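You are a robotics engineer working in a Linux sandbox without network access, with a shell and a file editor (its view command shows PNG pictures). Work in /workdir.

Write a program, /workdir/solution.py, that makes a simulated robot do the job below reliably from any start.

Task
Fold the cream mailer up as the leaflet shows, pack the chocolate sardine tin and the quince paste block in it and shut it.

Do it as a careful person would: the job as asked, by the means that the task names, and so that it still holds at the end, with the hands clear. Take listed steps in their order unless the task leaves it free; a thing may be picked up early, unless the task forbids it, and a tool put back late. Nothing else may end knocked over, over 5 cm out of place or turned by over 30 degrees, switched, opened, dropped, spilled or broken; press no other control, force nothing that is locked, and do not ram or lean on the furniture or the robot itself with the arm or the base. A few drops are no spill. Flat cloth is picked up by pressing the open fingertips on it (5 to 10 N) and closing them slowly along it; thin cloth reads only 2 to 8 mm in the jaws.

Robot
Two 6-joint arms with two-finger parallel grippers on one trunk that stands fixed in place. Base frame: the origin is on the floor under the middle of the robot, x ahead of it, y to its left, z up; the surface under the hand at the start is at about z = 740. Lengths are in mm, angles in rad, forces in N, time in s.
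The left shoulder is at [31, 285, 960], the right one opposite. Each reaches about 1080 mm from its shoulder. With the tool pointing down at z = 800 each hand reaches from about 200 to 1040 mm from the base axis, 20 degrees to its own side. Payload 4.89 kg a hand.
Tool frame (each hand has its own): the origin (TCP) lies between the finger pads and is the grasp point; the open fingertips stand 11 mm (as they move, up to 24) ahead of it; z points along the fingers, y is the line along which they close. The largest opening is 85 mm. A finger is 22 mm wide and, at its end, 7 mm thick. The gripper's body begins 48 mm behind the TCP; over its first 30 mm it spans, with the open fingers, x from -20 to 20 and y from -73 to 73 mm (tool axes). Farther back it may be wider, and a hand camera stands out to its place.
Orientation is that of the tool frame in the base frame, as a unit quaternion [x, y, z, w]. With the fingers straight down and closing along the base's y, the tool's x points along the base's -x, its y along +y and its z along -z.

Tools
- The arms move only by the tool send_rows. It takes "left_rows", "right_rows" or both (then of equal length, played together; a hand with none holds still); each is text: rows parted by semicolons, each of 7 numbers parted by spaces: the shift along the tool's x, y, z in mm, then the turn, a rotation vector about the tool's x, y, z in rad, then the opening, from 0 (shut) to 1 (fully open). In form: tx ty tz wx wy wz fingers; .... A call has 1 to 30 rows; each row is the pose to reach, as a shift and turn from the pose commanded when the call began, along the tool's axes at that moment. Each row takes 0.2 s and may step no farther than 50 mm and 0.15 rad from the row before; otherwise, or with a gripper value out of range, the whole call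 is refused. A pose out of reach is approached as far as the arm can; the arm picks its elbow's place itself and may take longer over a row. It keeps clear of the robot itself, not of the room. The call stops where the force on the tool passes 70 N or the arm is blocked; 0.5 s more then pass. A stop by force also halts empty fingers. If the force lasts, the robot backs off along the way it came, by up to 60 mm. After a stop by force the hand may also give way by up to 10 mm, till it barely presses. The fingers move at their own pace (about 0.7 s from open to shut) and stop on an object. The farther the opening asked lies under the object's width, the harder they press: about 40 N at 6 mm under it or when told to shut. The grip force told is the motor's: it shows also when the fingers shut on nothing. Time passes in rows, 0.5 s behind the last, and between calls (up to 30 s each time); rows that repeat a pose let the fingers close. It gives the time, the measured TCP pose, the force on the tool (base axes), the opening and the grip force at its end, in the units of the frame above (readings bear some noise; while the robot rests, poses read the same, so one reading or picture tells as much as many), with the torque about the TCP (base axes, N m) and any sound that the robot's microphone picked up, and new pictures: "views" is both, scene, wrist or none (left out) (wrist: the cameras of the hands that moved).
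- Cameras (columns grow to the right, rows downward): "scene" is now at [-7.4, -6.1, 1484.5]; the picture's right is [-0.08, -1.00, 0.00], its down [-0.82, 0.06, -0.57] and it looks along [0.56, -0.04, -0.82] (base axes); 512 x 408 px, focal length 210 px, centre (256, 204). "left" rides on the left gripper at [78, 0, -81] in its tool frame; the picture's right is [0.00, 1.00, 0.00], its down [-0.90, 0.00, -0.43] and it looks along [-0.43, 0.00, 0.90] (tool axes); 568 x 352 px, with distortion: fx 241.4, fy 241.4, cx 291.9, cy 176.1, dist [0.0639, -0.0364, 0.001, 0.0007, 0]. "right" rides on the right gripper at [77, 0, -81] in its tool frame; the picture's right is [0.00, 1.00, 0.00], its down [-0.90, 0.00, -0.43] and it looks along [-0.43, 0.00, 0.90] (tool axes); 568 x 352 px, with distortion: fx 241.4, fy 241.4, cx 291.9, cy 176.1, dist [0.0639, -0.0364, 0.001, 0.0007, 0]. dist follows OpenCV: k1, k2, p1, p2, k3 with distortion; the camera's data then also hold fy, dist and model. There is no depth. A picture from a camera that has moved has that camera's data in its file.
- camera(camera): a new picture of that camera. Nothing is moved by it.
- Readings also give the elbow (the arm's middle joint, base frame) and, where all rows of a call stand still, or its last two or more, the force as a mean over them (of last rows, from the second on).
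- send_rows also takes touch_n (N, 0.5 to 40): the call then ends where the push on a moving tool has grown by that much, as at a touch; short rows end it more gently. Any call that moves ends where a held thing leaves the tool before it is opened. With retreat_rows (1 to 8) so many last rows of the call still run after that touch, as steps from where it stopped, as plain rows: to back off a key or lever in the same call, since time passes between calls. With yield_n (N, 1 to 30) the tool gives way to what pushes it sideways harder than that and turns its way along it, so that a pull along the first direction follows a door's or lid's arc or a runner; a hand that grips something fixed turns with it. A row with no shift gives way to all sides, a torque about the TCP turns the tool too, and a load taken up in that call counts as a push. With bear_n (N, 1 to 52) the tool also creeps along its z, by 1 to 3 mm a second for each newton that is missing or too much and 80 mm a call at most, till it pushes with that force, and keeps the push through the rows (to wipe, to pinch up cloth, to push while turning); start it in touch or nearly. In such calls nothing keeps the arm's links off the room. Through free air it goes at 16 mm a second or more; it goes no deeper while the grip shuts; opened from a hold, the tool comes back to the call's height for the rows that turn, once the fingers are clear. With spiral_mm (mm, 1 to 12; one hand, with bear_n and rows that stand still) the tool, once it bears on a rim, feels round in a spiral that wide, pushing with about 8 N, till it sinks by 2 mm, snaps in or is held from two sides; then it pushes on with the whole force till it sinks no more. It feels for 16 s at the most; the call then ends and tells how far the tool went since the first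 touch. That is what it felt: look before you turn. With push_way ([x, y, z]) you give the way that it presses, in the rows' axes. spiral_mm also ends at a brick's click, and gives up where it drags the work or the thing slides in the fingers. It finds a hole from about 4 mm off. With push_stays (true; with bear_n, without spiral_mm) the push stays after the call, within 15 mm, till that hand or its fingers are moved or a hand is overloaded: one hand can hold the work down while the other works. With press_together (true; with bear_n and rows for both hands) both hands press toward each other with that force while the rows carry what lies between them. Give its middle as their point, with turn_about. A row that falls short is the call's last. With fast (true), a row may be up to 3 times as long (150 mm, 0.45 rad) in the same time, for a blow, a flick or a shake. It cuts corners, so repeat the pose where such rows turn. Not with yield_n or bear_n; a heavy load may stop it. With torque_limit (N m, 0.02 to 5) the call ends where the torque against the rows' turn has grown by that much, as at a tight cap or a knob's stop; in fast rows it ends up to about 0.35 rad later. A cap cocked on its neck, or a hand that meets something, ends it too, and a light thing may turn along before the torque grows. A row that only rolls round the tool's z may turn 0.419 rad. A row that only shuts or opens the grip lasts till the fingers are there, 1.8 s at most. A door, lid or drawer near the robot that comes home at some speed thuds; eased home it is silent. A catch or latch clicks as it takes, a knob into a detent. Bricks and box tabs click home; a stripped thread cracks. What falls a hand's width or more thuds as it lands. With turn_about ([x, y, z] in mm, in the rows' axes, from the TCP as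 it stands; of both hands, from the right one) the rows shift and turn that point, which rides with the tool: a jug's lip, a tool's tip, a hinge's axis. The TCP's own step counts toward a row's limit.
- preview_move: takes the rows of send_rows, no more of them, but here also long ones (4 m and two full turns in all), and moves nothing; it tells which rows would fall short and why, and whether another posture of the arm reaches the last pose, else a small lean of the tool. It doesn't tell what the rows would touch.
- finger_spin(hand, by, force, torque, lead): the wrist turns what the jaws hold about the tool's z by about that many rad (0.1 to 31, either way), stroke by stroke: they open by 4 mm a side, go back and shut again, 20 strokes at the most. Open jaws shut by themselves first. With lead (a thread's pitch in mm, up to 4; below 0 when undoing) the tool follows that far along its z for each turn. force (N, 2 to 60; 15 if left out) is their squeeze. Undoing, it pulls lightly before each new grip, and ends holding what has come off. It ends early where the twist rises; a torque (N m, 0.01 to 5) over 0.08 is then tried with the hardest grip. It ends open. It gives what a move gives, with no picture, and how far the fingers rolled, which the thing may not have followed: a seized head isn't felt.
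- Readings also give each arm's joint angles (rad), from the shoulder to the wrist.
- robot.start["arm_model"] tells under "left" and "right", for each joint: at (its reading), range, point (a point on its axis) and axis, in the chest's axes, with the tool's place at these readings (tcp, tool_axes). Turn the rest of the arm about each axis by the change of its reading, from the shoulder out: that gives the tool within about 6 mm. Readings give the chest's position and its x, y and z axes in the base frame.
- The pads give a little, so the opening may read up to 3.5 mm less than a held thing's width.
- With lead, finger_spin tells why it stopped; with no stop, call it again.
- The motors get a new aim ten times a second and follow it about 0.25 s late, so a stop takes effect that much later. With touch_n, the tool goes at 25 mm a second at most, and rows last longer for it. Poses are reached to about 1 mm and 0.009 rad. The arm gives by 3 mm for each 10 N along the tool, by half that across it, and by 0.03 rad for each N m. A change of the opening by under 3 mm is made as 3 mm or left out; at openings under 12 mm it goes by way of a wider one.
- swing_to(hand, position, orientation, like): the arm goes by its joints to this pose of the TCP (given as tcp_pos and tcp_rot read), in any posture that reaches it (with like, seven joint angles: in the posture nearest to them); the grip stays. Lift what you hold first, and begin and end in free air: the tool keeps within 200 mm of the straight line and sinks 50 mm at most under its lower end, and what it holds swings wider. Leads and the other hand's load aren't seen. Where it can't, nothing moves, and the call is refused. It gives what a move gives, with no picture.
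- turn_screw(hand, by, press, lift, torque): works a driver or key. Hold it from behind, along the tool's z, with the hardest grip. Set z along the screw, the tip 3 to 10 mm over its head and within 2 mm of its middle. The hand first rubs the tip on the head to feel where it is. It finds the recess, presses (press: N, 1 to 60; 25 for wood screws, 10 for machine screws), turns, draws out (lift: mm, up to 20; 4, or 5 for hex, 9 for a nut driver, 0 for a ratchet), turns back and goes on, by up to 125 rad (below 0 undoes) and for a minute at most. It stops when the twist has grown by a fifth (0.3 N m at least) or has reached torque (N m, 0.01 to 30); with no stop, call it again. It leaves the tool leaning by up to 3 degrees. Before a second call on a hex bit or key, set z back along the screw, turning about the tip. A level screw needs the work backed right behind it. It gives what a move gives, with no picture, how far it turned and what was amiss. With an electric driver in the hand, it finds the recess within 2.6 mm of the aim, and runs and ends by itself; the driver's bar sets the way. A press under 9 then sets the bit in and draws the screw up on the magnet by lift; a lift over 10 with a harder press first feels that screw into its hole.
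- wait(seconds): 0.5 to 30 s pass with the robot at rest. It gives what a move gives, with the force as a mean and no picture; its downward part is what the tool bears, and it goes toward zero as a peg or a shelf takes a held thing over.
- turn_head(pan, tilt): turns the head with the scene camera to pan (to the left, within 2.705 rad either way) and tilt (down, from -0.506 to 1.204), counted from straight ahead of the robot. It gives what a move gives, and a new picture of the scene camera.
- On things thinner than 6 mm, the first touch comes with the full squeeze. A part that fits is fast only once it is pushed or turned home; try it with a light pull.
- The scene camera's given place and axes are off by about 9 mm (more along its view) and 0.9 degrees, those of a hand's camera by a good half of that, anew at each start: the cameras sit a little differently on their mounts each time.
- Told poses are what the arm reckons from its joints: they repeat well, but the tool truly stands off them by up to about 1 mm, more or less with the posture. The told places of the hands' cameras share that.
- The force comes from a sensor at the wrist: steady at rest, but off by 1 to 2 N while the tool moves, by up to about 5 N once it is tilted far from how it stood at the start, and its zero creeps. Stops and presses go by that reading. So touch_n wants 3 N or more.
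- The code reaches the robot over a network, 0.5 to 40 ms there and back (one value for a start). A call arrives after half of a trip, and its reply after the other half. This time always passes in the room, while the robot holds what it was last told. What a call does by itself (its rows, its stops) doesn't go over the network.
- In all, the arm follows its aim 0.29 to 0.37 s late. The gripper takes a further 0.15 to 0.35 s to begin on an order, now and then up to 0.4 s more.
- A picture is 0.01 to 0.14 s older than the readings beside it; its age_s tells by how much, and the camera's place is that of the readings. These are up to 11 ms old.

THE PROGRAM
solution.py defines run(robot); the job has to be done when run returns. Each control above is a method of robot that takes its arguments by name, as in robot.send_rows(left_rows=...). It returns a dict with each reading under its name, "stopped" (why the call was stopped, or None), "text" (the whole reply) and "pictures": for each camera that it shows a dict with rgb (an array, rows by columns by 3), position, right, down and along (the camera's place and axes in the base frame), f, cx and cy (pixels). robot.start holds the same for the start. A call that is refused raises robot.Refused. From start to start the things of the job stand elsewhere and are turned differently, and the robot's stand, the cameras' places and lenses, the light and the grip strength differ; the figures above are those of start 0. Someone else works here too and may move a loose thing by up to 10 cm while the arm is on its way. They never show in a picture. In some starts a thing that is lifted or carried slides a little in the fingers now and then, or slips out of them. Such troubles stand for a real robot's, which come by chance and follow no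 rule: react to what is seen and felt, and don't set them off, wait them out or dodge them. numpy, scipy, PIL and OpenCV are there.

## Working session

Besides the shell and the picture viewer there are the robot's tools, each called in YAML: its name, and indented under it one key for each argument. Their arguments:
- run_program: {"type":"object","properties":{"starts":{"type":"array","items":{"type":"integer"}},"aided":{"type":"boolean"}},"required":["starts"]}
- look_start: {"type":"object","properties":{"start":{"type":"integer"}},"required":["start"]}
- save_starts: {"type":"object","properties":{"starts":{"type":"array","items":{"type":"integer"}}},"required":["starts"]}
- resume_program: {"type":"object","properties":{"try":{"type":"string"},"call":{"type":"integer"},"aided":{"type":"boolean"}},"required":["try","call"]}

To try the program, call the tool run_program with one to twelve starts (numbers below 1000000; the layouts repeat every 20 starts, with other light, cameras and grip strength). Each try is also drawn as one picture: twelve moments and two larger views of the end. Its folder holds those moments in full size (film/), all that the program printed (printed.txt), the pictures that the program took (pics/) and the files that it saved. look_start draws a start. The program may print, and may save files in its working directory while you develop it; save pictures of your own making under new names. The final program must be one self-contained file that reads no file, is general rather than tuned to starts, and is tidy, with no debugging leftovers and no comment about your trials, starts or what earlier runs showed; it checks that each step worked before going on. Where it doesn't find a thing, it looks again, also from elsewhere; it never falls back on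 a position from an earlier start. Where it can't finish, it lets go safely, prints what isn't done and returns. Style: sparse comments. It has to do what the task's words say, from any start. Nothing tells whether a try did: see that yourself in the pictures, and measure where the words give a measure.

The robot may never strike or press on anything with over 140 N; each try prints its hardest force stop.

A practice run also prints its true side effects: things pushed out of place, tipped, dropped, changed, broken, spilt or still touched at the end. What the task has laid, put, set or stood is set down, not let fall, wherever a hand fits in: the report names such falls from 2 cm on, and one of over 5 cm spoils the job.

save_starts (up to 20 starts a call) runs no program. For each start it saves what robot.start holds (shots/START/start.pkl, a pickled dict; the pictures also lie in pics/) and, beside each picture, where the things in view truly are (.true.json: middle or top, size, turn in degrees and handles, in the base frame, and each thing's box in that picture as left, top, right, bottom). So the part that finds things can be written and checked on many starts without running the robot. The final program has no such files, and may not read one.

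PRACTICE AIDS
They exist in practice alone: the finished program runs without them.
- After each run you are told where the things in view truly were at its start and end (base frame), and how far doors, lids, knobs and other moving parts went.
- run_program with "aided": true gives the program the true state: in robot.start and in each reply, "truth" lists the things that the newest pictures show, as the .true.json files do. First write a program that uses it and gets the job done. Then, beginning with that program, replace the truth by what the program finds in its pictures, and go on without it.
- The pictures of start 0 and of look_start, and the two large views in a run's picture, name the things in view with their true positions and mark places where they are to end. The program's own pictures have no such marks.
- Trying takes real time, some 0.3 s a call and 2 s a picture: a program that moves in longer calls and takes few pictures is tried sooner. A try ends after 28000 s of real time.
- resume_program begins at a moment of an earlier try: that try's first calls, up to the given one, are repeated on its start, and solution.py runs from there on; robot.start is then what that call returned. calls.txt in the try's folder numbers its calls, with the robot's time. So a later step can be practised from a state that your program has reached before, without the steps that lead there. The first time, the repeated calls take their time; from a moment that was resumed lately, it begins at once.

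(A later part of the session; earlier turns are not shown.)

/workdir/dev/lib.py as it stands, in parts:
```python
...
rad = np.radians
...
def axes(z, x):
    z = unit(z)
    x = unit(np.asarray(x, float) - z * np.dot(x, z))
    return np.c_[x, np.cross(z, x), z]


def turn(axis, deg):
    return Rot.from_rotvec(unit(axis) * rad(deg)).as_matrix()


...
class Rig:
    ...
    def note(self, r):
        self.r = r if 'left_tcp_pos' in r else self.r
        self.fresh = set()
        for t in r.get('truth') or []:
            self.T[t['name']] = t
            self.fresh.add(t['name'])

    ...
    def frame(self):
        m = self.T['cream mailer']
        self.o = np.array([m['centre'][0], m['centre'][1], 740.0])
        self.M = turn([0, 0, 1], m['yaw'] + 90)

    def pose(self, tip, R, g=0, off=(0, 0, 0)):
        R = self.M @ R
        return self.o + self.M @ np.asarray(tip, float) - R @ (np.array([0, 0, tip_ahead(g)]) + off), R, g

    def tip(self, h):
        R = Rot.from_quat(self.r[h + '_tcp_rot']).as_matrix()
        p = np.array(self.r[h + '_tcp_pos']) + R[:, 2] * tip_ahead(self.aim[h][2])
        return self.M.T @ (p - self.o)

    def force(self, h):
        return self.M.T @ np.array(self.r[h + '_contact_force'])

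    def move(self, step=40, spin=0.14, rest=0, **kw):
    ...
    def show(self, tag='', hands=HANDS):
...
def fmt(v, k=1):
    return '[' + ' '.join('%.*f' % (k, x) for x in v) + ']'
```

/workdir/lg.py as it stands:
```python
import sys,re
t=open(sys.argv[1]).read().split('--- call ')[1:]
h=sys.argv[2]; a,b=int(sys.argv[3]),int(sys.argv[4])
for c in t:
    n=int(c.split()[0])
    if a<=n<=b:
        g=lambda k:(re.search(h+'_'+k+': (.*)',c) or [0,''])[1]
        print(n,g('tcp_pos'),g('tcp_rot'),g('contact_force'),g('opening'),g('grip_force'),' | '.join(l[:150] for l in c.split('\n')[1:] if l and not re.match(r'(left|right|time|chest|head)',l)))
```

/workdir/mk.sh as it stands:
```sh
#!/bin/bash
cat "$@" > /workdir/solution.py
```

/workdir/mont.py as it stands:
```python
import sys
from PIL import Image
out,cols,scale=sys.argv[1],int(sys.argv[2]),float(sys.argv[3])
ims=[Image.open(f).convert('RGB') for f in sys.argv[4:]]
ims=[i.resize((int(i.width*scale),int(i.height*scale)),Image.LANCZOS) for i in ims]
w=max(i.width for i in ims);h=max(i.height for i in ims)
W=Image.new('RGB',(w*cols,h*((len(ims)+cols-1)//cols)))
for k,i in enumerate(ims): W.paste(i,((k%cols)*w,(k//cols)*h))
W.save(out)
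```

run_program:
  starts: [13]
  aided: true

```text
start 13: the program crashed; ended at 37 s after 24 calls; force stops 2, the hardest at 111 N; side effects: parcel is still touched; picture: runs/012_start13/film.png
truly, at the start (base frame, mm): cream mailer middle [391.0, 104.0, 741.0], turned -90.0 degrees; chocolate sardine tin middle [390.0, -251.0, 758.0], turned -11.0 degrees; cream mailer inside top [395.0, 104.0, 743.0], turned -90.0 degrees; quince paste block middle [380.0, -344.0, 758.0], turned -4.0 degrees; cream mailer lid middle [576.0, 104.0, 741.0], turned to -0.0 degrees (shut 90.0, open 0.0); order board middle [385.0, -297.0, 744.0], turned -7.0 degrees; cream mailer back wall middle [485.0, 104.0, 741.0], turned to -0.0 degrees (shut 90.0, open 0.0); cream mailer right lid wing middle [576.0, -4.0, 741.0], turned to 0.0 degrees (shut 90.0, open 0.0); cream mailer tuck flap middle [665.0, 103.0, 741.0], turned to -0.0 degrees (shut 90.0, open 0.0); cream mailer right back ear middle [483.0, -12.0, 741.0], turned to 0.0 degrees (shut 90.0, open 0.0); cream mailer left lid wing middle [577.0, 211.0, 741.0], turned to 0.0 degrees (shut 90.0, open 0.0); leaflet middle [811.0, 83.0, 873.0], turned -91.0 degrees; cream mailer left back ear middle [484.0, 220.0, 741.0], turned to 0.0 degrees (shut 90.0, open 0.0); cream mailer right outer wall middle [390.0, -24.0, 741.0], turned to -0.0 degrees (shut 90.0, open 0.0); cream mailer left outer wall middle [391.0, 232.0, 741.0], turned to -0.0 degrees (shut 90.0, open 0.0); cream mailer right wall top middle [390.0, -62.0, 741.0], turned to 0.0 degrees (shut 90.0, open 0.0)
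truly, at the end (base frame, mm): cream mailer middle [396.0, 104.0, 741.0], turned -90.0 degrees; chocolate sardine tin middle [390.0, -251.0, 758.0], turned -11.0 degrees; cream mailer inside top [400.0, 104.0, 743.0], turned -90.0 degrees; quince paste block middle [380.0, -344.0, 758.0], turned -4.0 degrees; cream mailer front wall middle [303.0, 105.0, 742.0], turned to 1.1 degrees (shut 90.0, open 0.0); cream mailer back wall middle [490.0, 103.0, 741.0], turned to -0.0 degrees (shut 90.0, open 0.0); cream mailer left front ear middle [305.0, 221.0, 742.0], turned to 0.0 degrees (shut 90.0, open 0.0); cream mailer left outer wall middle [397.0, 232.0, 742.0], turned to 0.0 degrees (shut 90.0, open 0.0); cream mailer left back ear middle [489.0, 220.0, 742.0], turned to 0.0 degrees (shut 90.0, open 0.0); cream mailer right back ear middle [487.0, -13.0, 742.0], turned to 0.0 degrees (shut 90.0, open 0.0); cream mailer right outer wall middle [395.0, -24.0, 742.0], turned to 0.0 degrees (shut 90.0, open 0.0); cream mailer lid middle [582.0, 103.0, 742.0], turned to 0.0 degrees (shut 90.0, open 0.0); cream mailer left wall top middle [398.0, 270.0, 742.0], turned to -0.0 degrees (shut 90.0, open 0.0); cream mailer right front ear middle [303.0, -11.0, 742.0], turned to 0.0 degrees (shut 90.0, open 0.0); cream mailer left lid wing middle [583.0, 210.0, 742.0], turned to 0.0 degrees (shut 90.0, open 0.0); cream mailer right wall top middle [395.0, -62.0, 742.0], turned to -0.0 degrees (shut 90.0, open 0.0)
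truly, parts that move: cream mailer lid turns from 90 (shut) to 0 (open) degrees: -0 at the start, -0 to -0 on the way, 0 at the end; cream mailer back wall turns from 90 (shut) to 0 (open) degrees: -0 at the start, -0 to -0 on the way, -0 at the end; cream mailer right lid wing turns from 90 (shut) to 0 (open) degrees: 0 at the start, 0 to 0 on the way, 0 at the end; cream mailer tuck flap turns from 90 (shut) to 0 (open) degrees: -0 at the start, -0 to -0 on the way, -0 at the end; cream mailer right back ear turns from 90 (shut) to 0 (open) degrees: 0 at the start, 0 to 0 on the way, 0 at the end; cream mailer left lid wing turns from 90 (shut) to 0 (open) degrees: 0 at the start, 0 to 0 on the way, 0 at the end; cream mailer left back ear turns from 90 (shut) to 0 (open) degrees: 0 at the start, 0 to 0 on the way, 0 at the end; cream mailer right outer wall turns from 90 (shut) to 0 (open) degrees: -0 at the start, -0 to -0 on the way, 0 at the end
#2  L[-150.5 34.7 7.9] F[-0.1 0.5 0.7] R[20.6 20.0 15.1] F[-0.6 -0.1 2.0] M[0 0 1] y-90 t0 
#3 hold L[-151.1 34.4 8.1] F[-0.2 0.2 0.3] R[20.8 20.0 8.9] F[-10.2 -5.5 39.2] M[0 0 1] y-90 t0 
x -123.5 [-1.8 0.6 5.8] 0:0.0(-12,9.4) 3:0.7(-8,0.2) 6:3.2(-9,-0.2) 9:6.0(-9,-0.6) 12:8.2(-9,-0.7)
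#15  L[-151.0 34.6 29.6] F[-0.1 0.3 0.2] M[1 0 1] y-90 t0 fw=1
Traceback (most recent call last):
  File "solution.py", line 161, in run
    trial('x',turn([0,1,0],-4)@D,0,X,4.5,z0=-1)
    ~~~~~^^^^^^^^^^^^^^^^^^^^^^^^^^^^^^^^^^^^^^
  File "solution.py", line 155, in trial
    b.move(left=[at(q) for q in range(int(now),3,-2)],step=2)
    ~~~~~~^^^^^^^^^^^^^^^^^^^^^^^^^^^^^^^^^^^^^^^^^^^^^^^^^^^
  File "solution.py", line 83, in move
    rows[h] += [rows[h][-1]] * rest
                ~~~~~~~^^^^
IndexError: list index out of range
```

```bash
cd /workdir; python lg.py runs/012_start13/log.txt left 4 30
```

```text
4 [244.7, 138.3, 793.1] [-0.001, 1.0, -0.001, -0.001] [-0.5, -0.4, 0.7] 0.0 25.8 
5 [249.1, 138.4, 765.2] [0.0, 1.0, -0.001, -0.001] [-0.4, -0.1, 0.8] 0.0 25.5 
6 [249.7, 138.1, 763.9] [-0.001, 1.0, -0.001, -0.001] [-1.8, 0.6, 5.8] 0.0 25.8 
7 [252.9, 139.0, 764.0] [0.0, 1.0, 0.0, -0.005] [-12.1, 0.4, 9.4] 0.0 22.0 
8 [252.9, 139.0, 764.0] [0.0, 1.0, 0.0, -0.005] [-12.1, 0.4, 9.4] 0.0 21.8 
9 [254.0, 139.0, 765.2] [0.0, 1.0, 0.0, -0.005] [-7.8, 0.0, 0.2] 0.0 22.4 
10 [254.0, 139.1, 768.2] [0.0, 1.0, 0.0, -0.007] [-9.1, -1.0, -0.2] 0.0 21.9 
11 [254.5, 139.3, 771.3] [0.0, 1.0, 0.0, -0.007] [-8.8, -0.3, -0.6] 0.0 22.3 
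12 [255.1, 139.4, 774.1] [0.0, 1.0, 0.0, -0.007] [-9.3, -0.8, -0.7] 0.0 22.1 
13 [254.2, 139.2, 766.5] [-0.001, 1.0, 0.001, -0.005] [-7.4, 2.6, 1.0] 0.0 22.0 
14 [247.2, 138.3, 765.7] [-0.001, 1.0, -0.001, -0.001] [-0.3, 0.3, 0.3] 0.0 25.5 
15 [240.0, 138.6, 793.4] [-0.001, 1.0, -0.001, -0.001] [-0.1, 0.3, 0.2] 0.0 25.7 
16 [243.3, 138.9, 792.6] [-0.001, 0.999, 0.001, 0.037] [0.0, 0.4, 0.2] 0.0 25.5 
17 [247.4, 138.2, 766.5] [-0.001, 0.999, 0.001, 0.037] [-0.5, 0.4, 0.3] 0.0 25.7 
18 [248.0, 138.9, 764.6] [-0.001, 0.999, 0.001, 0.036] [-1.2, 0.9, 5.1] 0.0 26.0 
19 [250.4, 138.8, 765.1] [-0.001, 0.999, 0.002, 0.033] [0.2, -0.4, 0.8] 0.0 26.0 stops so far: 1, the hardest at 111 N | stopped in row 5 (left hand): the force on the tool passed its limit at 111 N (the readings are from after the stop); the commanded pose is now the me
20 [252.5, 139.3, 764.7] [-0.001, 0.999, 0.002, 0.034] [0.0, -0.2, 0.1] 0.0 25.8 stops so far: 2, the hardest at 111 N | stopped in row 2 (left hand): the force on the tool passed its limit at 71 N (the readings are from after the stop); the commanded pose is now the mea
21 [255.8, 139.2, 766.7] [0.0, 0.999, 0.001, 0.034] [-1.6, 0.8, -0.1] 0.0 25.7 stops so far: 2, the hardest at 111 N
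22 [255.5, 139.2, 770.7] [0.0, 0.999, 0.001, 0.034] [0.0, 0.0, -0.2] 0.0 26.0 stops so far: 2, the hardest at 111 N
23 [255.6, 139.3, 773.9] [-0.001, 0.999, 0.001, 0.034] [-0.4, 0.2, -0.3] 0.0 25.3 stops so far: 2, the hardest at 111 N
24 [256.9, 139.3, 776.5] [-0.001, 0.999, 0.001, 0.034] [-0.9, 0.4, -0.3] 0.0 25.3 stops so far: 2, the hardest at 111 N
```

```bash
cd /workdir; cat > dev/e2.py <<'E'

def run(robot):
    b = Rig(robot); b.frame()
    D = axes([0,0,-1],[-1,0,0])
    RH = turn([0,1,0],35) @ turn([1,0,0],15) @ D
    b.move(right=b.pose([20,20,80],RH), left=b.pose([-150,35,60],D), rest=2)
    b.move(right=b.pose([20,20,15],RH), left=b.pose([-150,35,8],D), rest=2, views='both'); b.show()
    b.move(right=b.pose([20,20,0],RH), step=3, rest=2); b.show('hold')
    FW=lambda:b.T['cream mailer front wall']['now']
    def trial(name,R,g,off,pen,z0=0.0,top=40):
        z=z0
        b.move(left=b.pose([-131,35,z+3],R,g,off),rest=1)
        b.move(left=b.pose([-131,35,z],R,g,off),rest=1)
        out=[fmt(b.force('left')),'z%.1f'%b.tip('left')[2]]
        x=-128+pen+(b.T['cream mailer']['centre'][0]-391)
        r=-59-x
        a0=FW()
        at=lambda a:b.pose([-59-r*np.cos(rad(a)),35,z+r*np.sin(rad(a))-r*np.sin(rad(a0))],R,g,off)
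        b.move(left=at(a0),step=1)
        for a in a0+np.array((0,3,6,9,12,16,20,24,28,32,36,40,45,50,55,60)):
            if a>top: break
            b.move(left=at(a),step=3)
            f=b.force('left'); now=FW()
            out.append('%d:%.1f(%.0f,%.1f)'%(a,now,f[0],f[2]))
            if now<a-8: break
        if now>a-12 and now>a0+3:
            b.move(left=[at(q) for q in np.arange(now,max(a0+2,now-20),-2)],step=2)
            b.move(left=b.pose([-133,35,b.tip('left')[2]],R,g,off),step=2)
        print(name,x,' '.join(out))
        b.show('',['left'])
    P=np.array([0,-42.5,0]); X=np.array([-11,0,0])
    trial('x',D,0,X,3,z0=0.4,top=10)
    trial('x',D,0,X,3,z0=0.4,top=30)
    trial('x',D,0,X,3,z0=0.4,top=45)
    R=turn([0,1,0],-25)@D; off=np.array([-11,0,0])
    b.move(left=b.pose([-150,35,60],R,0,off),rest=3)
    def at(a,r,d=0): return b.pose([-59-r*np.cos(rad(a))-d*np.sin(rad(a)),35,1.5+r*np.sin(rad(a))-d*np.cos(rad(a))],R,0,off)
    b.move(left=b.pose([-140,35,11],R,0,off),rest=1); b.show()
    if FW()<10: return
    b.move(left=[at(10,69,1.5),at(20,66,1.5),at(30,62,1.5)],step=4); b.show()
    a0=30
    for a in (45,60,75,90,105,120,135):
        b.move(left=[at(q,58,1.5) for q in range(a0,a+1,5)],step=8,rest=1); b.show('to %d'%a,['left'])
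        a0=a-45 if a>70 else a-30
        b.move(left=[at(q,58,1.5) for q in range(a,a0-1,-5)],step=8,rest=1); b.show('  rel',['left'])
    for k in range(3):
        b.note(robot.wait(seconds=10)); b.show('wait',[])
E
./mk.sh dev/lib.py dev/e2.py
```

```text
(no output)
```

run_program:
  starts: [13]
  aided: true

```text
start 13: the program ran to its end; ended at 131 s after 57 calls; force stops 0; side effects: parcel is still touched; picture: runs/013_start13/film.png
truly, at the start (base frame, mm): cream mailer middle [391.0, 104.0, 741.0], turned -90.0 degrees; chocolate sardine tin middle [390.0, -251.0, 758.0], turned -11.0 degrees; cream mailer inside top [395.0, 104.0, 743.0], turned -90.0 degrees; quince paste block middle [380.0, -344.0, 758.0], turned -4.0 degrees; cream mailer lid middle [576.0, 104.0, 741.0], turned to -0.0 degrees (shut 90.0, open 0.0); order board middle [385.0, -297.0, 744.0], turned -7.0 degrees; cream mailer back wall middle [485.0, 104.0, 741.0], turned to -0.0 degrees (shut 90.0, open 0.0); cream mailer right lid wing middle [576.0, -4.0, 741.0], turned to 0.0 degrees (shut 90.0, open 0.0); cream mailer tuck flap middle [665.0, 103.0, 741.0], turned to -0.0 degrees (shut 90.0, open 0.0); cream mailer right back ear middle [483.0, -12.0, 741.0], turned to 0.0 degrees (shut 90.0, open 0.0); cream mailer left lid wing middle [577.0, 211.0, 741.0], turned to 0.0 degrees (shut 90.0, open 0.0); leaflet middle [811.0, 83.0, 873.0], turned -91.0 degrees; cream mailer left back ear middle [484.0, 220.0, 741.0], turned to 0.0 degrees (shut 90.0, open 0.0); cream mailer right outer wall middle [390.0, -24.0, 741.0], turned to -0.0 degrees (shut 90.0, open 0.0); cream mailer left outer wall middle [391.0, 232.0, 741.0], turned to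 -0.0 degrees (shut 90.0, open 0.0); cream mailer right wall top middle [390.0, -62.0, 741.0], turned to 0.0 degrees (shut 90.0, open 0.0)
truly, at the end (base frame, mm): cream mailer middle [393.0, 105.0, 741.0], turned -90.0 degrees; chocolate sardine tin middle [390.0, -251.0, 758.0], turned -11.0 degrees; cream mailer inside top [397.0, 105.0, 743.0], turned -90.0 degrees; quince paste block middle [380.0, -344.0, 758.0], turned -4.0 degrees; cream mailer back wall middle [487.0, 104.0, 741.0], turned to 0.0 degrees (shut 90.0, open 0.0); cream mailer front wall middle [301.0, 106.0, 748.0], turned to 10.6 degrees (shut 90.0, open 0.0); cream mailer left front ear middle [303.0, 222.0, 748.0], turned to -0.0 degrees (shut 90.0, open 0.0); cream mailer left back ear middle [487.0, 220.0, 742.0], turned to 0.0 degrees (shut 90.0, open 0.0); cream mailer left outer wall middle [394.0, 233.0, 742.0], turned to 0.0 degrees (shut 90.0, open 0.0); cream mailer right back ear middle [485.0, -12.0, 742.0], turned to 0.0 degrees (shut 90.0, open 0.0); cream mailer right outer wall middle [393.0, -23.0, 742.0], turned to 0.0 degrees (shut 90.0, open 0.0); cream mailer lid middle [579.0, 103.0, 741.0], turned to -0.0 degrees (shut 90.0, open 0.0); cream mailer left wall top middle [395.0, 271.0, 742.0], turned to -0.0 degrees (shut 90.0, open 0.0); cream mailer right front ear middle [301.0, -11.0, 748.0], turned to -0.0 degrees (shut 90.0, open 0.0); cream mailer left lid wing middle [580.0, 211.0, 742.0], turned to 0.0 degrees (shut 90.0, open 0.0); cream mailer right wall top middle [392.0, -61.0, 742.0], turned to -0.0 degrees (shut 90.0, open 0.0)
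truly, parts that move: cream mailer lid turns from 90 (shut) to 0 (open) degrees: -0 at the start, -0 to -0 on the way, -0 at the end; cream mailer back wall turns from 90 (shut) to 0 (open) degrees: -0 at the start, -0 to -0 on the way, 0 at the end; cream mailer right lid wing turns from 90 (shut) to 0 (open) degrees: 0 at the start, 0 to 0 on the way, 0 at the end; cream mailer tuck flap turns from 90 (shut) to 0 (open) degrees: -0 at the start, -0 to -0 on the way, -0 at the end; cream mailer right back ear turns from 90 (shut) to 0 (open) degrees: 0 at the start, 0 to 0 on the way, 0 at the end; cream mailer left lid wing turns from 90 (shut) to 0 (open) degrees: 0 at the start, 0 to 0 on the way, 0 at the end; cream mailer left back ear turns from 90 (shut) to 0 (open) degrees: 0 at the start, 0 to 0 on the way, 0 at the end; cream mailer right outer wall turns from 90 (shut) to 0 (open) degrees: -0 at the start, -0 to -0 on the way, 0 at the end
#2  L[-150.5 35.2 7.8] F[-0.3 0.1 0.9] R[20.4 19.9 15.6] F[-0.7 -0.4 2.2] M[0 0 1] y-90 t0 
#3 hold L[-150.9 35.1 8.0] F[-0.2 0.1 0.8] R[20.7 19.9 9.0] F[-6.7 -3.7 27.2] M[0 0 1] y-90 t0 
x -125.0 [-0.8 0.1 0.9] z0.5 0:-0.0(-5,1.3) 3:2.4(-5,-0.8) 6:1.0(-0,0.4) 9:1.0(-0,0.3)
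#10  L[-135.4 34.4 10.6] F[-0.4 0.3 0.3] M[0 0 1] y-90 t0 fw=1
x -125.0 [0.0 -0.3 0.8] z0.7 1:0.8(-5,1.3) 4:3.1(-4,-0.6) 7:6.0(-4,-1.2) 10:8.2(-4,-1.6) 13:10.6(-5,-1.8) 17:14.2(-6,-2.2) 21:0.6(-1,0.2)
#20  L[-131.8 34.6 23.1] F[-0.6 0.2 0.2] M[2 0 1] y-90 t0 
x -123.0 [0.0 0.4 0.6] z0.5 0:0.5(-5,1.0) 3:2.4(-8,0.2) 6:5.2(-8,-0.5) 9:7.9(-8,-0.6) 12:10.7(-6,-1.5) 16:14.0(-8,-1.3) 20:17.1(-8,-1.7) 24:21.4(-9,-0.4) 28:24.9(-8,-0.2) 32:28.9(-11,1.4) 36:32.7(-11,1.8) 40:36.7(-12,3.2)
#37  L[-144.3 34.2 20.7] F[0.1 0.0 1.1] M[2 1 1] y-90 t0 fw=15
#39  L[-150.2 34.5 5.8] F[-0.2 1.0 0.1] R[23.0 20.1 8.9] F[-2.1 -3.1 25.4] M[2 1 1] y-90 t0 fw=15
#40  L[-123.7 35.0 26.5] F[0.4 0.9 -0.5] R[23.0 20.1 8.9] F[-1.9 -3.0 25.2] M[2 1 1] y-90 t0 fw=15
#41 to 45 L[-111.1 34.8 36.2] F[-0.2 0.7 -0.5] M[2 1 1] y-90 t0 fw=15
#42   rel L[-125.9 34.7 10.8] F[-0.4 1.3 0.5] M[2 1 1] y-90 t0 fw=7
#43 to 60 L[-99.9 34.3 46.2] F[-0.4 0.6 -0.6] M[2 1 1] y-90 t0 fw=11
#44   rel L[-120.2 34.9 24.5] F[-0.1 1.0 -0.6] M[2 1 1] y-90 t0 fw=11
#45 to 75 L[-86.0 34.3 52.7] F[-0.3 0.7 -0.7] M[2 1 1] y-90 t0 fw=11
#46   rel L[-120.6 35.0 24.3] F[-0.5 0.7 -0.4] M[2 1 1] y-90 t0 fw=11
#47 to 90 L[-70.5 34.5 55.0] F[-0.5 1.5 -0.8] M[2 1 1] y-90 t0 fw=11
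#48   rel L[-111.2 35.2 36.4] F[-0.4 0.9 -0.9] M[2 1 1] y-90 t0 fw=11
#49 to 105 L[-55.2 35.1 53.2] F[-0.7 1.2 -0.3] M[2 1 1] y-90 t0 fw=11
#50   rel L[-99.2 34.7 46.5] F[0.3 0.8 -0.8] M[2 1 1] y-90 t0 fw=11
#51 to 120 L[-41.6 34.8 47.9] F[-0.6 1.2 -0.3] M[2 1 1] y-90 t0 fw=11
#52   rel L[-85.9 34.6 52.6] F[0.4 0.9 -0.7] M[2 1 1] y-90 t0 fw=11
#53 to 135 L[-29.5 35.0 38.6] F[-0.4 1.0 -0.8] M[2 1 1] y-90 t0 fw=11
#54   rel L[-70.7 34.9 54.7] F[-0.1 1.7 -0.8] M[2 1 1] y-90 t0 fw=11
#54 wait  M[2 1 1] y-90 t0 fw=11
#54 wait  M[2 1 1] y-90 t0 fw=11
#54 wait  M[2 1 1] y-90 t0 fw=11
```

```bash
cd /workdir; sed -n 36,38p runs/013_start13/calls.txt; cat > dev/e4.py <<'E'

def run(robot):
    b = Rig(robot); b.frame()
    import os; print(os.getcwd(), os.path.exists('/workdir/runs'))
    D = axes([0,0,-1],[-1,0,0])
    FW=lambda:b.T['cream mailer front wall']['now']
    R=turn([0,1,0],-25)@D; off=np.array([-11,0,0])
    b.move(left=b.pose([-150,35,40],R,0,off),rest=1)
    def at(a,r,d=0): return b.pose([-59-r*np.cos(rad(a))-d*np.sin(rad(a)),35,1.5+r*np.sin(rad(a))-d*np.cos(rad(a))],R,0,off)
    b.move(left=b.pose([-140,35,11],R,0,off),rest=1); b.show()
    b.move(left=[b.pose([-121,35,11],R,0,off),at(20,60,1.5),at(30,58,1.5)],step=4); b.show()
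    a0=30
    for a in (45,60,75,90,105,120,135):
        b.move(left=[at(q,58,1.5) for q in range(a0,a+1,5)],step=8,rest=1); b.show('to %d'%a,['left'])
        a0=a-45 if a>70 else a-30
        b.move(left=[at(q,58,1.5) for q in range(a,a0-1,-5)],step=8,rest=1); b.show('  rel',['left'])
    for k in range(3):
        b.note(robot.wait(seconds=10)); b.show('wait',[])
E
./mk.sh dev/lib.py dev/e4.py
```

```text
36 50.2 s send_rows
37 52.3 s send_rows
38 54.4 s send_rows
```

resume_program:
  try: "013_start13"
  call: 37
  aided: true

```text
start 13: the program ran to its end; ended at 130 s after 20 calls; force stops 0; side effects: parcel is still touched; parcel front is still touched; picture: runs/014_start13/film.png
truly, at the start (base frame, mm): cream mailer middle [391.0, 104.0, 741.0], turned -90.0 degrees; chocolate sardine tin middle [390.0, -251.0, 758.0], turned -11.0 degrees; cream mailer inside top [395.0, 104.0, 743.0], turned -90.0 degrees; quince paste block middle [380.0, -344.0, 758.0], turned -4.0 degrees; cream mailer lid middle [576.0, 104.0, 741.0], turned to -0.0 degrees (shut 90.0, open 0.0); order board middle [385.0, -297.0, 744.0], turned -7.0 degrees; cream mailer back wall middle [485.0, 104.0, 741.0], turned to -0.0 degrees (shut 90.0, open 0.0); cream mailer right lid wing middle [576.0, -4.0, 741.0], turned to 0.0 degrees (shut 90.0, open 0.0); cream mailer tuck flap middle [665.0, 103.0, 741.0], turned to -0.0 degrees (shut 90.0, open 0.0); cream mailer right back ear middle [483.0, -12.0, 741.0], turned to 0.0 degrees (shut 90.0, open 0.0); cream mailer left lid wing middle [577.0, 211.0, 741.0], turned to 0.0 degrees (shut 90.0, open 0.0); leaflet middle [811.0, 83.0, 873.0], turned -91.0 degrees; cream mailer left back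 ear middle [484.0, 220.0, 741.0], turned to 0.0 degrees (shut 90.0, open 0.0); cream mailer right outer wall middle [390.0, -24.0, 741.0], turned to -0.0 degrees (shut 90.0, open 0.0); cream mailer left outer wall middle [391.0, 232.0, 741.0], turned to -0.0 degrees (shut 90.0, open 0.0); cream mailer right wall top middle [390.0, -62.0, 741.0], turned to 0.0 degrees (shut 90.0, open 0.0)
truly, at the end (base frame, mm): cream mailer middle [394.0, 105.0, 741.0], turned -90.0 degrees; chocolate sardine tin middle [390.0, -251.0, 758.0], turned -11.0 degrees; cream mailer inside top [398.0, 105.0, 743.0], turned -90.0 degrees; quince paste block middle [380.0, -344.0, 758.0], turned -4.0 degrees; cream mailer front wall middle [334.0, 105.0, 776.0], turned to 88.6 degrees (shut 90.0, open 0.0); cream mailer back wall middle [487.0, 104.0, 741.0], turned to 0.0 degrees (shut 90.0, open 0.0); cream mailer left front ear middle [335.0, 222.0, 775.0], turned to -0.0 degrees (shut 90.0, open 0.0); cream mailer left back ear middle [487.0, 220.0, 742.0], turned to 0.0 degrees (shut 90.0, open 0.0); cream mailer left outer wall middle [395.0, 233.0, 742.0], turned to 0.0 degrees (shut 90.0, open 0.0); cream mailer right back ear middle [485.0, -12.0, 742.0], turned to 0.0 degrees (shut 90.0, open 0.0); cream mailer right outer wall middle [393.0, -23.0, 742.0], turned to 0.0 degrees (shut 90.0, open 0.0); cream mailer lid middle [579.0, 103.0, 741.0], turned to -0.0 degrees (shut 90.0, open 0.0); cream mailer right front ear middle [333.0, -11.0, 775.0], turned to -0.0 degrees (shut 90.0, open 0.0); cream mailer left wall top middle [395.0, 271.0, 742.0], turned to -0.0 degrees (shut 90.0, open 0.0); cream mailer left lid wing middle [580.0, 211.0, 742.0], turned to 0.0 degrees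 (shut 90.0, open 0.0); cream mailer right wall top middle [392.0, -61.0, 742.0], turned to -0.0 degrees (shut 90.0, open 0.0)
truly, parts that move: cream mailer lid turns from 90 (shut) to 0 (open) degrees: -0 at the start, -0 to -0 on the way, -0 at the end; cream mailer back wall turns from 90 (shut) to 0 (open) degrees: -0 at the start, -0 to -0 on the way, 0 at the end; cream mailer right lid wing turns from 90 (shut) to 0 (open) degrees: 0 at the start, 0 to 0 on the way, 0 at the end; cream mailer tuck flap turns from 90 (shut) to 0 (open) degrees: -0 at the start, -0 to -0 on the way, -0 at the end; cream mailer right back ear turns from 90 (shut) to 0 (open) degrees: 0 at the start, 0 to 0 on the way, 0 at the end; cream mailer left lid wing turns from 90 (shut) to 0 (open) degrees: 0 at the start, 0 to 0 on the way, 0 at the end; cream mailer left back ear turns from 90 (shut) to 0 (open) degrees: 0 at the start, 0 to 0 on the way, 0 at the end; cream mailer right outer wall turns from 90 (shut) to 0 (open) degrees: -0 at the start, -0 to -0 on the way, 0 at the end
/workdir/runs/014_start13 True
#2  L[-150.1 35.7 6.0] F[-0.5 0.9 0.0] R[20.9 19.3 8.9] F[-2.3 -2.9 24.9] M[0 0 1] y-90 t0 fw=15
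#3  L[-122.5 35.5 24.2] F[-6.5 -0.2 -0.3] R[20.9 19.3 8.9] F[-1.4 -3.1 25.0] M[0 0 1] y-90 t0 fw=33
#4 to 45 L[-113.0 35.6 36.2] F[-5.0 1.7 -0.3] M[0 0 1] y-90 t0 fw=46
#5   rel L[-125.4 35.6 10.2] F[-0.6 1.0 -0.5] M[0 0 1] y-90 t0 fw=24
#6 to 60 L[-99.7 35.3 45.7] F[-2.5 -0.4 -2.8] M[0 0 1] y-90 t0 fw=59
#7   rel L[-120.2 35.3 24.5] F[-1.3 1.0 -0.5] M[0 0 1] y-90 t0 fw=35
#8 to 75 L[-85.8 35.1 52.2] F[-3.7 1.0 -1.5] M[0 0 1] y-90 t0 fw=73
#9   rel L[-120.2 35.4 24.0] F[0.1 1.2 -0.9] M[1 0 1] y-90 t0 fw=35
#10 to 90 L[-70.9 35.3 54.9] F[-3.7 1.7 -0.9] M[1 0 1] y-90 t0 fw=88
#11   rel L[-111.2 35.6 36.3] F[-0.5 0.7 -0.7] M[1 0 1] y-90 t0 fw=47
#12 to 105 L[-55.8 35.2 53.7] F[-3.1 1.7 0.5] M[1 0 1] y-90 t0 fw=103
#13   rel L[-99.2 35.6 46.1] F[-0.5 1.6 -0.6] M[1 0 1] y-90 t0 fw=60
#14 to 120 L[-41.6 34.8 48.2] F[-2.7 -0.5 1.0] M[1 0 1] y-90 t0 fw=119
#15   rel L[-85.7 35.3 52.0] F[-0.7 1.0 -0.7] M[1 0 1] y-90 t0 fw=74
#16 to 135 L[-29.4 35.3 39.3] F[-2.3 1.7 1.3] M[1 0 1] y-90 t0 fw=134
#17   rel L[-70.9 35.1 54.7] F[-1.0 1.1 -1.3] M[1 0 1] y-90 t0 fw=88
#17 wait  M[1 0 1] y-90 t0 fw=89
#17 wait  M[1 0 1] y-90 t0 fw=89
#17 wait  M[1 0 1] y-90 t0 fw=89
```

```bash
cd /workdir; cat > dev/e4.py <<'E'

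def run(robot):
    b = Rig(robot); b.frame()
    D = axes([0,0,-1],[-1,0,0])
    FW=lambda:b.T['cream mailer front wall']['now']
    R=turn([0,1,0],-25)@D; off=np.array([-11,0,0])
    b.move(left=b.pose([-150,35,40],R,0,off),rest=1)
    def at(a,r,d=0): return b.pose([-59-r*np.cos(rad(a))-d*np.sin(rad(a)),35,1.5+r*np.sin(rad(a))-d*np.cos(rad(a))],R,0,off)
    b.move(left=b.pose([-140,35,11],R,0,off),rest=1)
    b.move(left=[b.pose([-121,35,11],R,0,off),at(20,60,1.5),at(30,58,1.5)],step=4)
    a0=30
    for a,hold in ((90,0),(90,0),(90,20),(120,0),(140,0),(140,20),(155,0),(170,0)):
        if a==155:
            RH = turn([0,1,0],35) @ turn([1,0,0],15) @ D
            b.move(right=b.pose([20,20,20],RH)); b.move(right=b.pose([50,20,20],RH));b.move(right=b.pose([50,20,0],RH), step=3, rest=2)
        b.move(left=[at(q,58,1.5) for q in range(a0,a+1,5)],step=8,rest=1); s='to %.1f %s'%(FW(),fmt(b.force('left')))
        if hold: b.note(robot.wait(seconds=hold)); s+=' held %s'%fmt(b.force('left'))
        for q0 in range(a,a-70,-15):
            a0=max(q0-15,20)
            b.move(left=[at(q,58,1.5) for q in range(q0,a0-1,-5)],step=8,rest=1); s+=' %d:%.0f(%.1f)'%(a0,FW(),b.force('left')@[-np.sin(rad(a0)),0,-np.cos(rad(a0))])
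        b.note(robot.wait(seconds=15)); print(s,'later %.1f'%FW())
E
./mk.sh dev/lib.py dev/e4.py
```

```text
(no output)
```

resume_program:
  try: "013_start13"
  call: 37
  aided: true

```text
start 13: the program ran to its end; ended at 331 s after 64 calls; force stops 0; side effects: parcel is still touched; parcel front is still touched; picture: runs/015_start13/film.png
truly, at the start (base frame, mm): cream mailer middle [391.0, 104.0, 741.0], turned -90.0 degrees; chocolate sardine tin middle [390.0, -251.0, 758.0], turned -11.0 degrees; cream mailer inside top [395.0, 104.0, 743.0], turned -90.0 degrees; quince paste block middle [380.0, -344.0, 758.0], turned -4.0 degrees; cream mailer lid middle [576.0, 104.0, 741.0], turned to -0.0 degrees (shut 90.0, open 0.0); order board middle [385.0, -297.0, 744.0], turned -7.0 degrees; cream mailer back wall middle [485.0, 104.0, 741.0], turned to -0.0 degrees (shut 90.0, open 0.0); cream mailer right lid wing middle [576.0, -4.0, 741.0], turned to 0.0 degrees (shut 90.0, open 0.0); cream mailer tuck flap middle [665.0, 103.0, 741.0], turned to -0.0 degrees (shut 90.0, open 0.0); cream mailer right back ear middle [483.0, -12.0, 741.0], turned to 0.0 degrees (shut 90.0, open 0.0); cream mailer left lid wing middle [577.0, 211.0, 741.0], turned to 0.0 degrees (shut 90.0, open 0.0); leaflet middle [811.0, 83.0, 873.0], turned -91.0 degrees; cream mailer left back ear middle [484.0, 220.0, 741.0], turned to 0.0 degrees (shut 90.0, open 0.0); cream mailer right outer wall middle [390.0, -24.0, 741.0], turned to -0.0 degrees (shut 90.0, open 0.0); cream mailer left outer wall middle [391.0, 232.0, 741.0], turned to -0.0 degrees (shut 90.0, open 0.0); cream mailer right wall top middle [390.0, -62.0, 741.0], turned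 to 0.0 degrees (shut 90.0, open 0.0)
truly, at the end (base frame, mm): cream mailer middle [394.0, 106.0, 742.0], turned -91.0 degrees; chocolate sardine tin middle [390.0, -251.0, 758.0], turned -11.0 degrees; cream mailer inside top [398.0, 106.0, 743.0], turned -91.0 degrees; cream mailer back wall middle [488.0, 105.0, 741.0], turned to 0.0 degrees (shut 90.0, open 0.0); cream mailer front wall middle [338.0, 107.0, 776.0], turned to 93.6 degrees (shut 90.0, open 0.0); cream mailer left front ear middle [322.0, 218.0, 776.0], turned to -37.9 degrees (shut 90.0, open 0.0); cream mailer left back ear middle [488.0, 222.0, 742.0], turned to 0.0 degrees (shut 90.0, open 0.0); cream mailer lid middle [580.0, 104.0, 742.0], turned to -0.0 degrees (shut 90.0, open 0.0); cream mailer left outer wall middle [396.0, 234.0, 742.0], turned to 0.0 degrees (shut 90.0, open 0.0); cream mailer right back ear middle [485.0, -11.0, 742.0], turned to 0.0 degrees (shut 90.0, open 0.0); cream mailer right front ear middle [320.0, -4.0, 776.0], turned to -37.9 degrees (shut 90.0, open 0.0); cream mailer right outer wall middle [393.0, -22.0, 742.0], turned to 0.0 degrees (shut 90.0, open 0.0); cream mailer left lid wing middle [581.0, 212.0, 742.0], turned to 0.0 degrees (shut 90.0, open 0.0); cream mailer left wall top middle [396.0, 272.0, 742.0], turned to -0.0 degrees (shut 90.0, open 0.0); cream mailer right lid wing middle [579.0, -3.0, 742.0], turned to 0.0 degrees (shut 90.0, open 0.0); cream mailer right wall top middle [393.0, -60.0, 742.0], turned to -0.0 degrees (shut 90.0, open 0.0)
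truly, parts that move: cream mailer lid turns from 90 (shut) to 0 (open) degrees: -0 at the start, -0 to -0 on the way, -0 at the end; cream mailer back wall turns from 90 (shut) to 0 (open) degrees: -0 at the start, -0 to -0 on the way, 0 at the end; cream mailer right lid wing turns from 90 (shut) to 0 (open) degrees: 0 at the start, 0 to 0 on the way, 0 at the end; cream mailer tuck flap turns from 90 (shut) to 0 (open) degrees: -0 at the start, -0 to -0 on the way, -0 at the end; cream mailer right back ear turns from 90 (shut) to 0 (open) degrees: 0 at the start, 0 to 0 on the way, 0 at the end; cream mailer left lid wing turns from 90 (shut) to 0 (open) degrees: 0 at the start, 0 to 0 on the way, 0 at the end; cream mailer left back ear turns from 90 (shut) to 0 (open) degrees: 0 at the start, 0 to 0 on the way, 0 at the end; cream mailer right outer wall turns from 90 (shut) to 0 (open) degrees: -0 at the start, -0 to -0 on the way, 0 at the end
to 88.0 [-3.3 1.0 0.2] 75:74(2.1) 60:60(0.7) 45:47(0.6) 30:43(0.8) 20:43(0.9) later 43.2
to 88.3 [-3.4 1.8 0.1] 75:74(2.3) 60:60(1.0) 45:47(0.6) 30:46(0.7) 20:46(0.8) later 45.9
to 88.1 [-3.2 1.7 -0.1] held [-2.6 2.2 -0.4] 75:74(1.7) 60:60(0.9) 45:51(0.6) 30:51(0.7) 20:51(0.6) later 50.7
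to 118.3 [-2.6 -0.4 0.6] 105:103(1.2) 90:89(1.3) 75:74(0.7) 60:60(0.5) 45:60(0.4) later 60.2
to 137.5 [-4.0 -0.7 2.9] 125:124(1.0) 110:108(1.4) 95:94(0.6) 80:79(0.0) 65:71(0.2) later 71.2
to 137.4 [-4.0 -0.9 3.4] held [-3.6 -0.6 3.3] 125:123(0.5) 110:108(1.0) 95:94(-0.0) 80:82(-0.2) 65:82(0.6) later 81.9
to 148.6 [-8.2 1.1 12.3] 140:139(0.8) 125:125(1.1) 110:110(0.6) 95:95(0.0) 80:85(0.0) later 85.0
to 161.2 [-10.8 3.3 29.0] 155:154(2.9) 140:140(0.5) 125:124(-0.2) 110:109(0.5) 95:94(-0.9) later 93.6
```

```bash
cd /workdir
cat > dev/e4.py <<'E'

def run(robot):
    b = Rig(robot); b.frame()
    D = axes([0,0,-1],[-1,0,0])
    RH = turn([0,1,0],35) @ turn([1,0,0],15) @ D
    b.move(right=b.pose([20,20,80],RH), left=b.pose([-150,35,60],D), rest=2)
    b.move(right=b.pose([20,20,15],RH), left=b.pose([-150,35,8],D), rest=2, views='both')
    b.move(right=b.pose([20,20,-2],RH), step=3, rest=2); b.show('hold')
    FW=lambda:b.T['cream mailer front wall']['now']
    X=np.array([-11,0,0])
    for k in range(3):
        b.move(left=b.pose([-133,35,3],D,0,X),rest=1)
        b.move(left=b.pose([-133,35,0.5],D,0,X),rest=1)
        x=-132
        while b.force('left')[0]>-7 and x<-118:
            x+=1.5; b.move(left=b.pose([x,35,0.5],D,0,X))
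        b.show('push %.1f'%x,['left'])
        r=-59-x
        at=lambda a:b.pose([-59-r*np.cos(rad(a)),35,0.5+r*np.sin(rad(a))],D,0,X)
        b.move(left=[at(a) for a in range(4,45,4)]); b.show('up',['left'])
        ok=FW()>30
        b.move(left=[at(a) for a in range(40,15,-4)]+[b.pose([-135,35,20],D,0,X)]); b.show('down',['left'])
        if ok: break
    R=turn([0,1,0],-25)@D; off=np.array([-11,0,0])
    b.move(left=b.pose([-150,35,40],R,0,off),rest=1)
    def at(a,r,d=0): return b.pose([-59-r*np.cos(rad(a))-d*np.sin(rad(a)),35,1.5+r*np.sin(rad(a))-d*np.cos(rad(a))],R,0,off)
    b.move(left=b.pose([-140,35,11],R,0,off),rest=1)
    b.move(left=[b.pose([-121,35,11],R,0,off),at(20,60,1.5),at(30,58,1.5)],step=4)
    a0=30
    for a,hold in ((130,0),(130,10),(130,20),(130,30),(130,60),(130,120)):
        b.move(left=[at(q,58,1.5) for q in range(a0,a+1,5)],step=8,rest=1); s='to %.1f %s'%(FW(),fmt(b.force('left')))
        for t in range(0,hold,30): b.note(robot.wait(seconds=min(30,hold))); s+=' held %s'%fmt(b.force('left'))
        a0=50
        b.move(left=[at(q,58,1.5) for q in range(a,a0-1,-5)],step=8,rest=1)
        print(hold,s,'rest %.1f'%FW())
    for k in range(3):
        b.note(robot.wait(seconds=30)); print(FW())
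E
./mk.sh dev/lib.py dev/e4.py
```

```text
(no output)
```

run_program:
  starts: [1]
  aided: true

```text
start 1: the program ran to its end; ended at 422 s after 49 calls; force stops 0; side effects: parcel is still touched; picture: runs/016_start1/film.png
truly, at the start (base frame, mm): cream mailer middle [444.0, 214.0, 741.0], turned -87.0 degrees; chocolate sardine tin middle [583.0, -130.0, 758.0], turned -12.0 degrees; cream mailer inside top [448.0, 214.0, 743.0], turned -87.0 degrees; quince paste block middle [571.0, -223.0, 758.0], turned -5.0 degrees; cream mailer left lid wing middle [623.0, 332.0, 741.0], turned to 0.0 degrees (shut 90.0, open 0.0); order board middle [577.0, -177.0, 744.0], turned -8.0 degrees; cream mailer left back ear middle [530.0, 335.0, 741.0], turned to 0.0 degrees (shut 90.0, open 0.0); cream mailer lid middle [629.0, 224.0, 741.0], turned to -0.0 degrees (shut 90.0, open 0.0); cream mailer tuck flap middle [717.0, 229.0, 741.0], turned to -0.0 degrees (shut 90.0, open 0.0); cream mailer back wall middle [538.0, 219.0, 741.0], turned to -0.0 degrees (shut 90.0, open 0.0); cream mailer left outer wall middle [437.0, 342.0, 741.0], turned to -0.0 degrees (shut 90.0, open 0.0); leaflet middle [863.0, 169.0, 873.0], turned -89.0 degrees; cream mailer left wall top middle [435.0, 379.0, 741.0], turned to 0.0 degrees (shut 90.0, open 0.0); cream mailer right inner wall middle [455.0, 11.0, 741.0], turned to 0.0 degrees (shut 90.0, open 0.0); cream mailer right lid wing middle [635.0, 117.0, 741.0], turned to 0.0 degrees (shut 90.0, open 0.0); cream mailer left inner wall middle [433.0, 417.0, 741.0], turned to 0.0 degrees (shut 90.0, open 0.0)
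truly, at the end (base frame, mm): cream mailer middle [450.0, 215.0, 741.0], turned -88.0 degrees; cream mailer inside top [454.0, 215.0, 743.0], turned -88.0 degrees; cream mailer front wall middle [391.0, 213.0, 776.0], turned to 90.8 degrees (shut 90.0, open 0.0); cream mailer back wall middle [543.0, 219.0, 741.0], turned to 0.0 degrees (shut 90.0, open 0.0); cream mailer left front ear middle [375.0, 326.0, 775.0], turned to -25.9 degrees (shut 90.0, open 0.0); cream mailer left outer wall middle [445.0, 343.0, 741.0], turned to 0.0 degrees (shut 90.0, open 0.0); cream mailer left back ear middle [537.0, 335.0, 742.0], turned to 0.0 degrees (shut 90.0, open 0.0); cream mailer right back ear middle [546.0, 102.0, 742.0], turned to 0.0 degrees (shut 90.0, open 0.0); cream mailer right outer wall middle [455.0, 87.0, 741.0], turned to 0.0 degrees (shut 90.0, open 0.0); cream mailer right front ear middle [384.0, 99.0, 775.0], turned to -25.9 degrees (shut 90.0, open 0.0); cream mailer lid middle [635.0, 222.0, 741.0], turned to -0.0 degrees (shut 90.0, open 0.0); cream mailer left wall top middle [443.0, 381.0, 742.0], turned to 0.0 degrees (shut 90.0, open 0.0); cream mailer left lid wing middle [631.0, 330.0, 742.0], turned to 0.0 degrees (shut 90.0, open 0.0); cream mailer right wall top middle [456.0, 49.0, 742.0], turned to 0.0 degrees (shut 90.0, open 0.0); cream mailer left inner wall middle [442.0, 418.0, 742.0], turned to -0.0 degrees (shut 90.0, open 0.0); cream mailer right lid wing middle [639.0, 115.0, 742.0], turned to 0.0 degrees (shut 90.0, open 0.0)
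truly, parts that move: cream mailer left lid wing turns from 90 (shut) to 0 (open) degrees: 0 at the start, 0 to 0 on the way, 0 at the end; cream mailer left back ear turns from 90 (shut) to 0 (open) degrees: 0 at the start, 0 to 0 on the way, 0 at the end; cream mailer lid turns from 90 (shut) to 0 (open) degrees: -0 at the start, -0 to -0 on the way, -0 at the end; cream mailer tuck flap turns from 90 (shut) to 0 (open) degrees: -0 at the start, -0 to -0 on the way, -0 at the end; cream mailer back wall turns from 90 (shut) to 0 (open) degrees: -0 at the start, -0 to -0 on the way, 0 at the end; cream mailer left outer wall turns from 90 (shut) to 0 (open) degrees: -0 at the start, -0 to -0 on the way, 0 at the end; cream mailer left wall top turns from 90 (shut) to 0 (open) degrees: 0 at the start, 0 to 0 on the way, 0 at the end; cream mailer right inner wall turns from 90 (shut) to 0 (open) degrees: 0 at the start, 0 to 0 on the way, 0 at the end
#3 hold L[-150.3 34.8 7.9] F[-0.9 0.3 0.4] R[19.6 19.7 8.9] F[-7.8 -6.0 27.9] M[0 0 1] y-87 t0 
#10 push -124.5 L[-138.8 35.2 0.7] F[-7.5 -1.0 1.5] M[1 -0 1] y-87 t0 
#11 up L[-117.1 34.9 46.1] F[-0.3 0.5 0.1] M[2 -0 1] y-87 t0 fw=1
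#12 down L[-145.9 34.7 20.1] F[0.2 -0.0 0.5] M[2 -0 1] y-87 t0 fw=1
#20 push -123.0 L[-138.0 34.9 -0.1] F[-9.1 -1.1 2.6] M[2 -0 1] y-87 t0 
#21 up L[-119.9 34.9 45.6] F[-10.7 0.2 4.7] M[3 -0 1] y-87 t0 fw=41
#22 down L[-145.9 34.6 20.3] F[0.2 -0.2 0.7] M[3 -0 1] y-87 t0 fw=17
0 to 147.0 [-14.2 -1.1 16.6] rest 75.8
10 to 148.1 [-13.0 -1.2 14.8] held [-8.1 -0.6 8.9] rest 90.0
20 to 150.8 [-9.8 -0.3 10.8] held [-7.8 0.1 8.3] rest 90.8
30 to 150.8 [-8.4 -0.7 9.2] held [-7.0 -0.1 8.2] rest 90.8
60 to 151.0 [-9.8 -1.1 9.3] held [-7.5 0.3 8.0] held [-6.8 0.6 8.1] rest 90.8
120 to 150.6 [-8.3 -0.5 9.4] held [-7.3 -0.3 7.9] held [-6.7 -0.1 8.4] held [-6.4 -0.1 8.1] held [-6.1 0.1 7.8] rest 90.8
90.8
90.8
90.8
```

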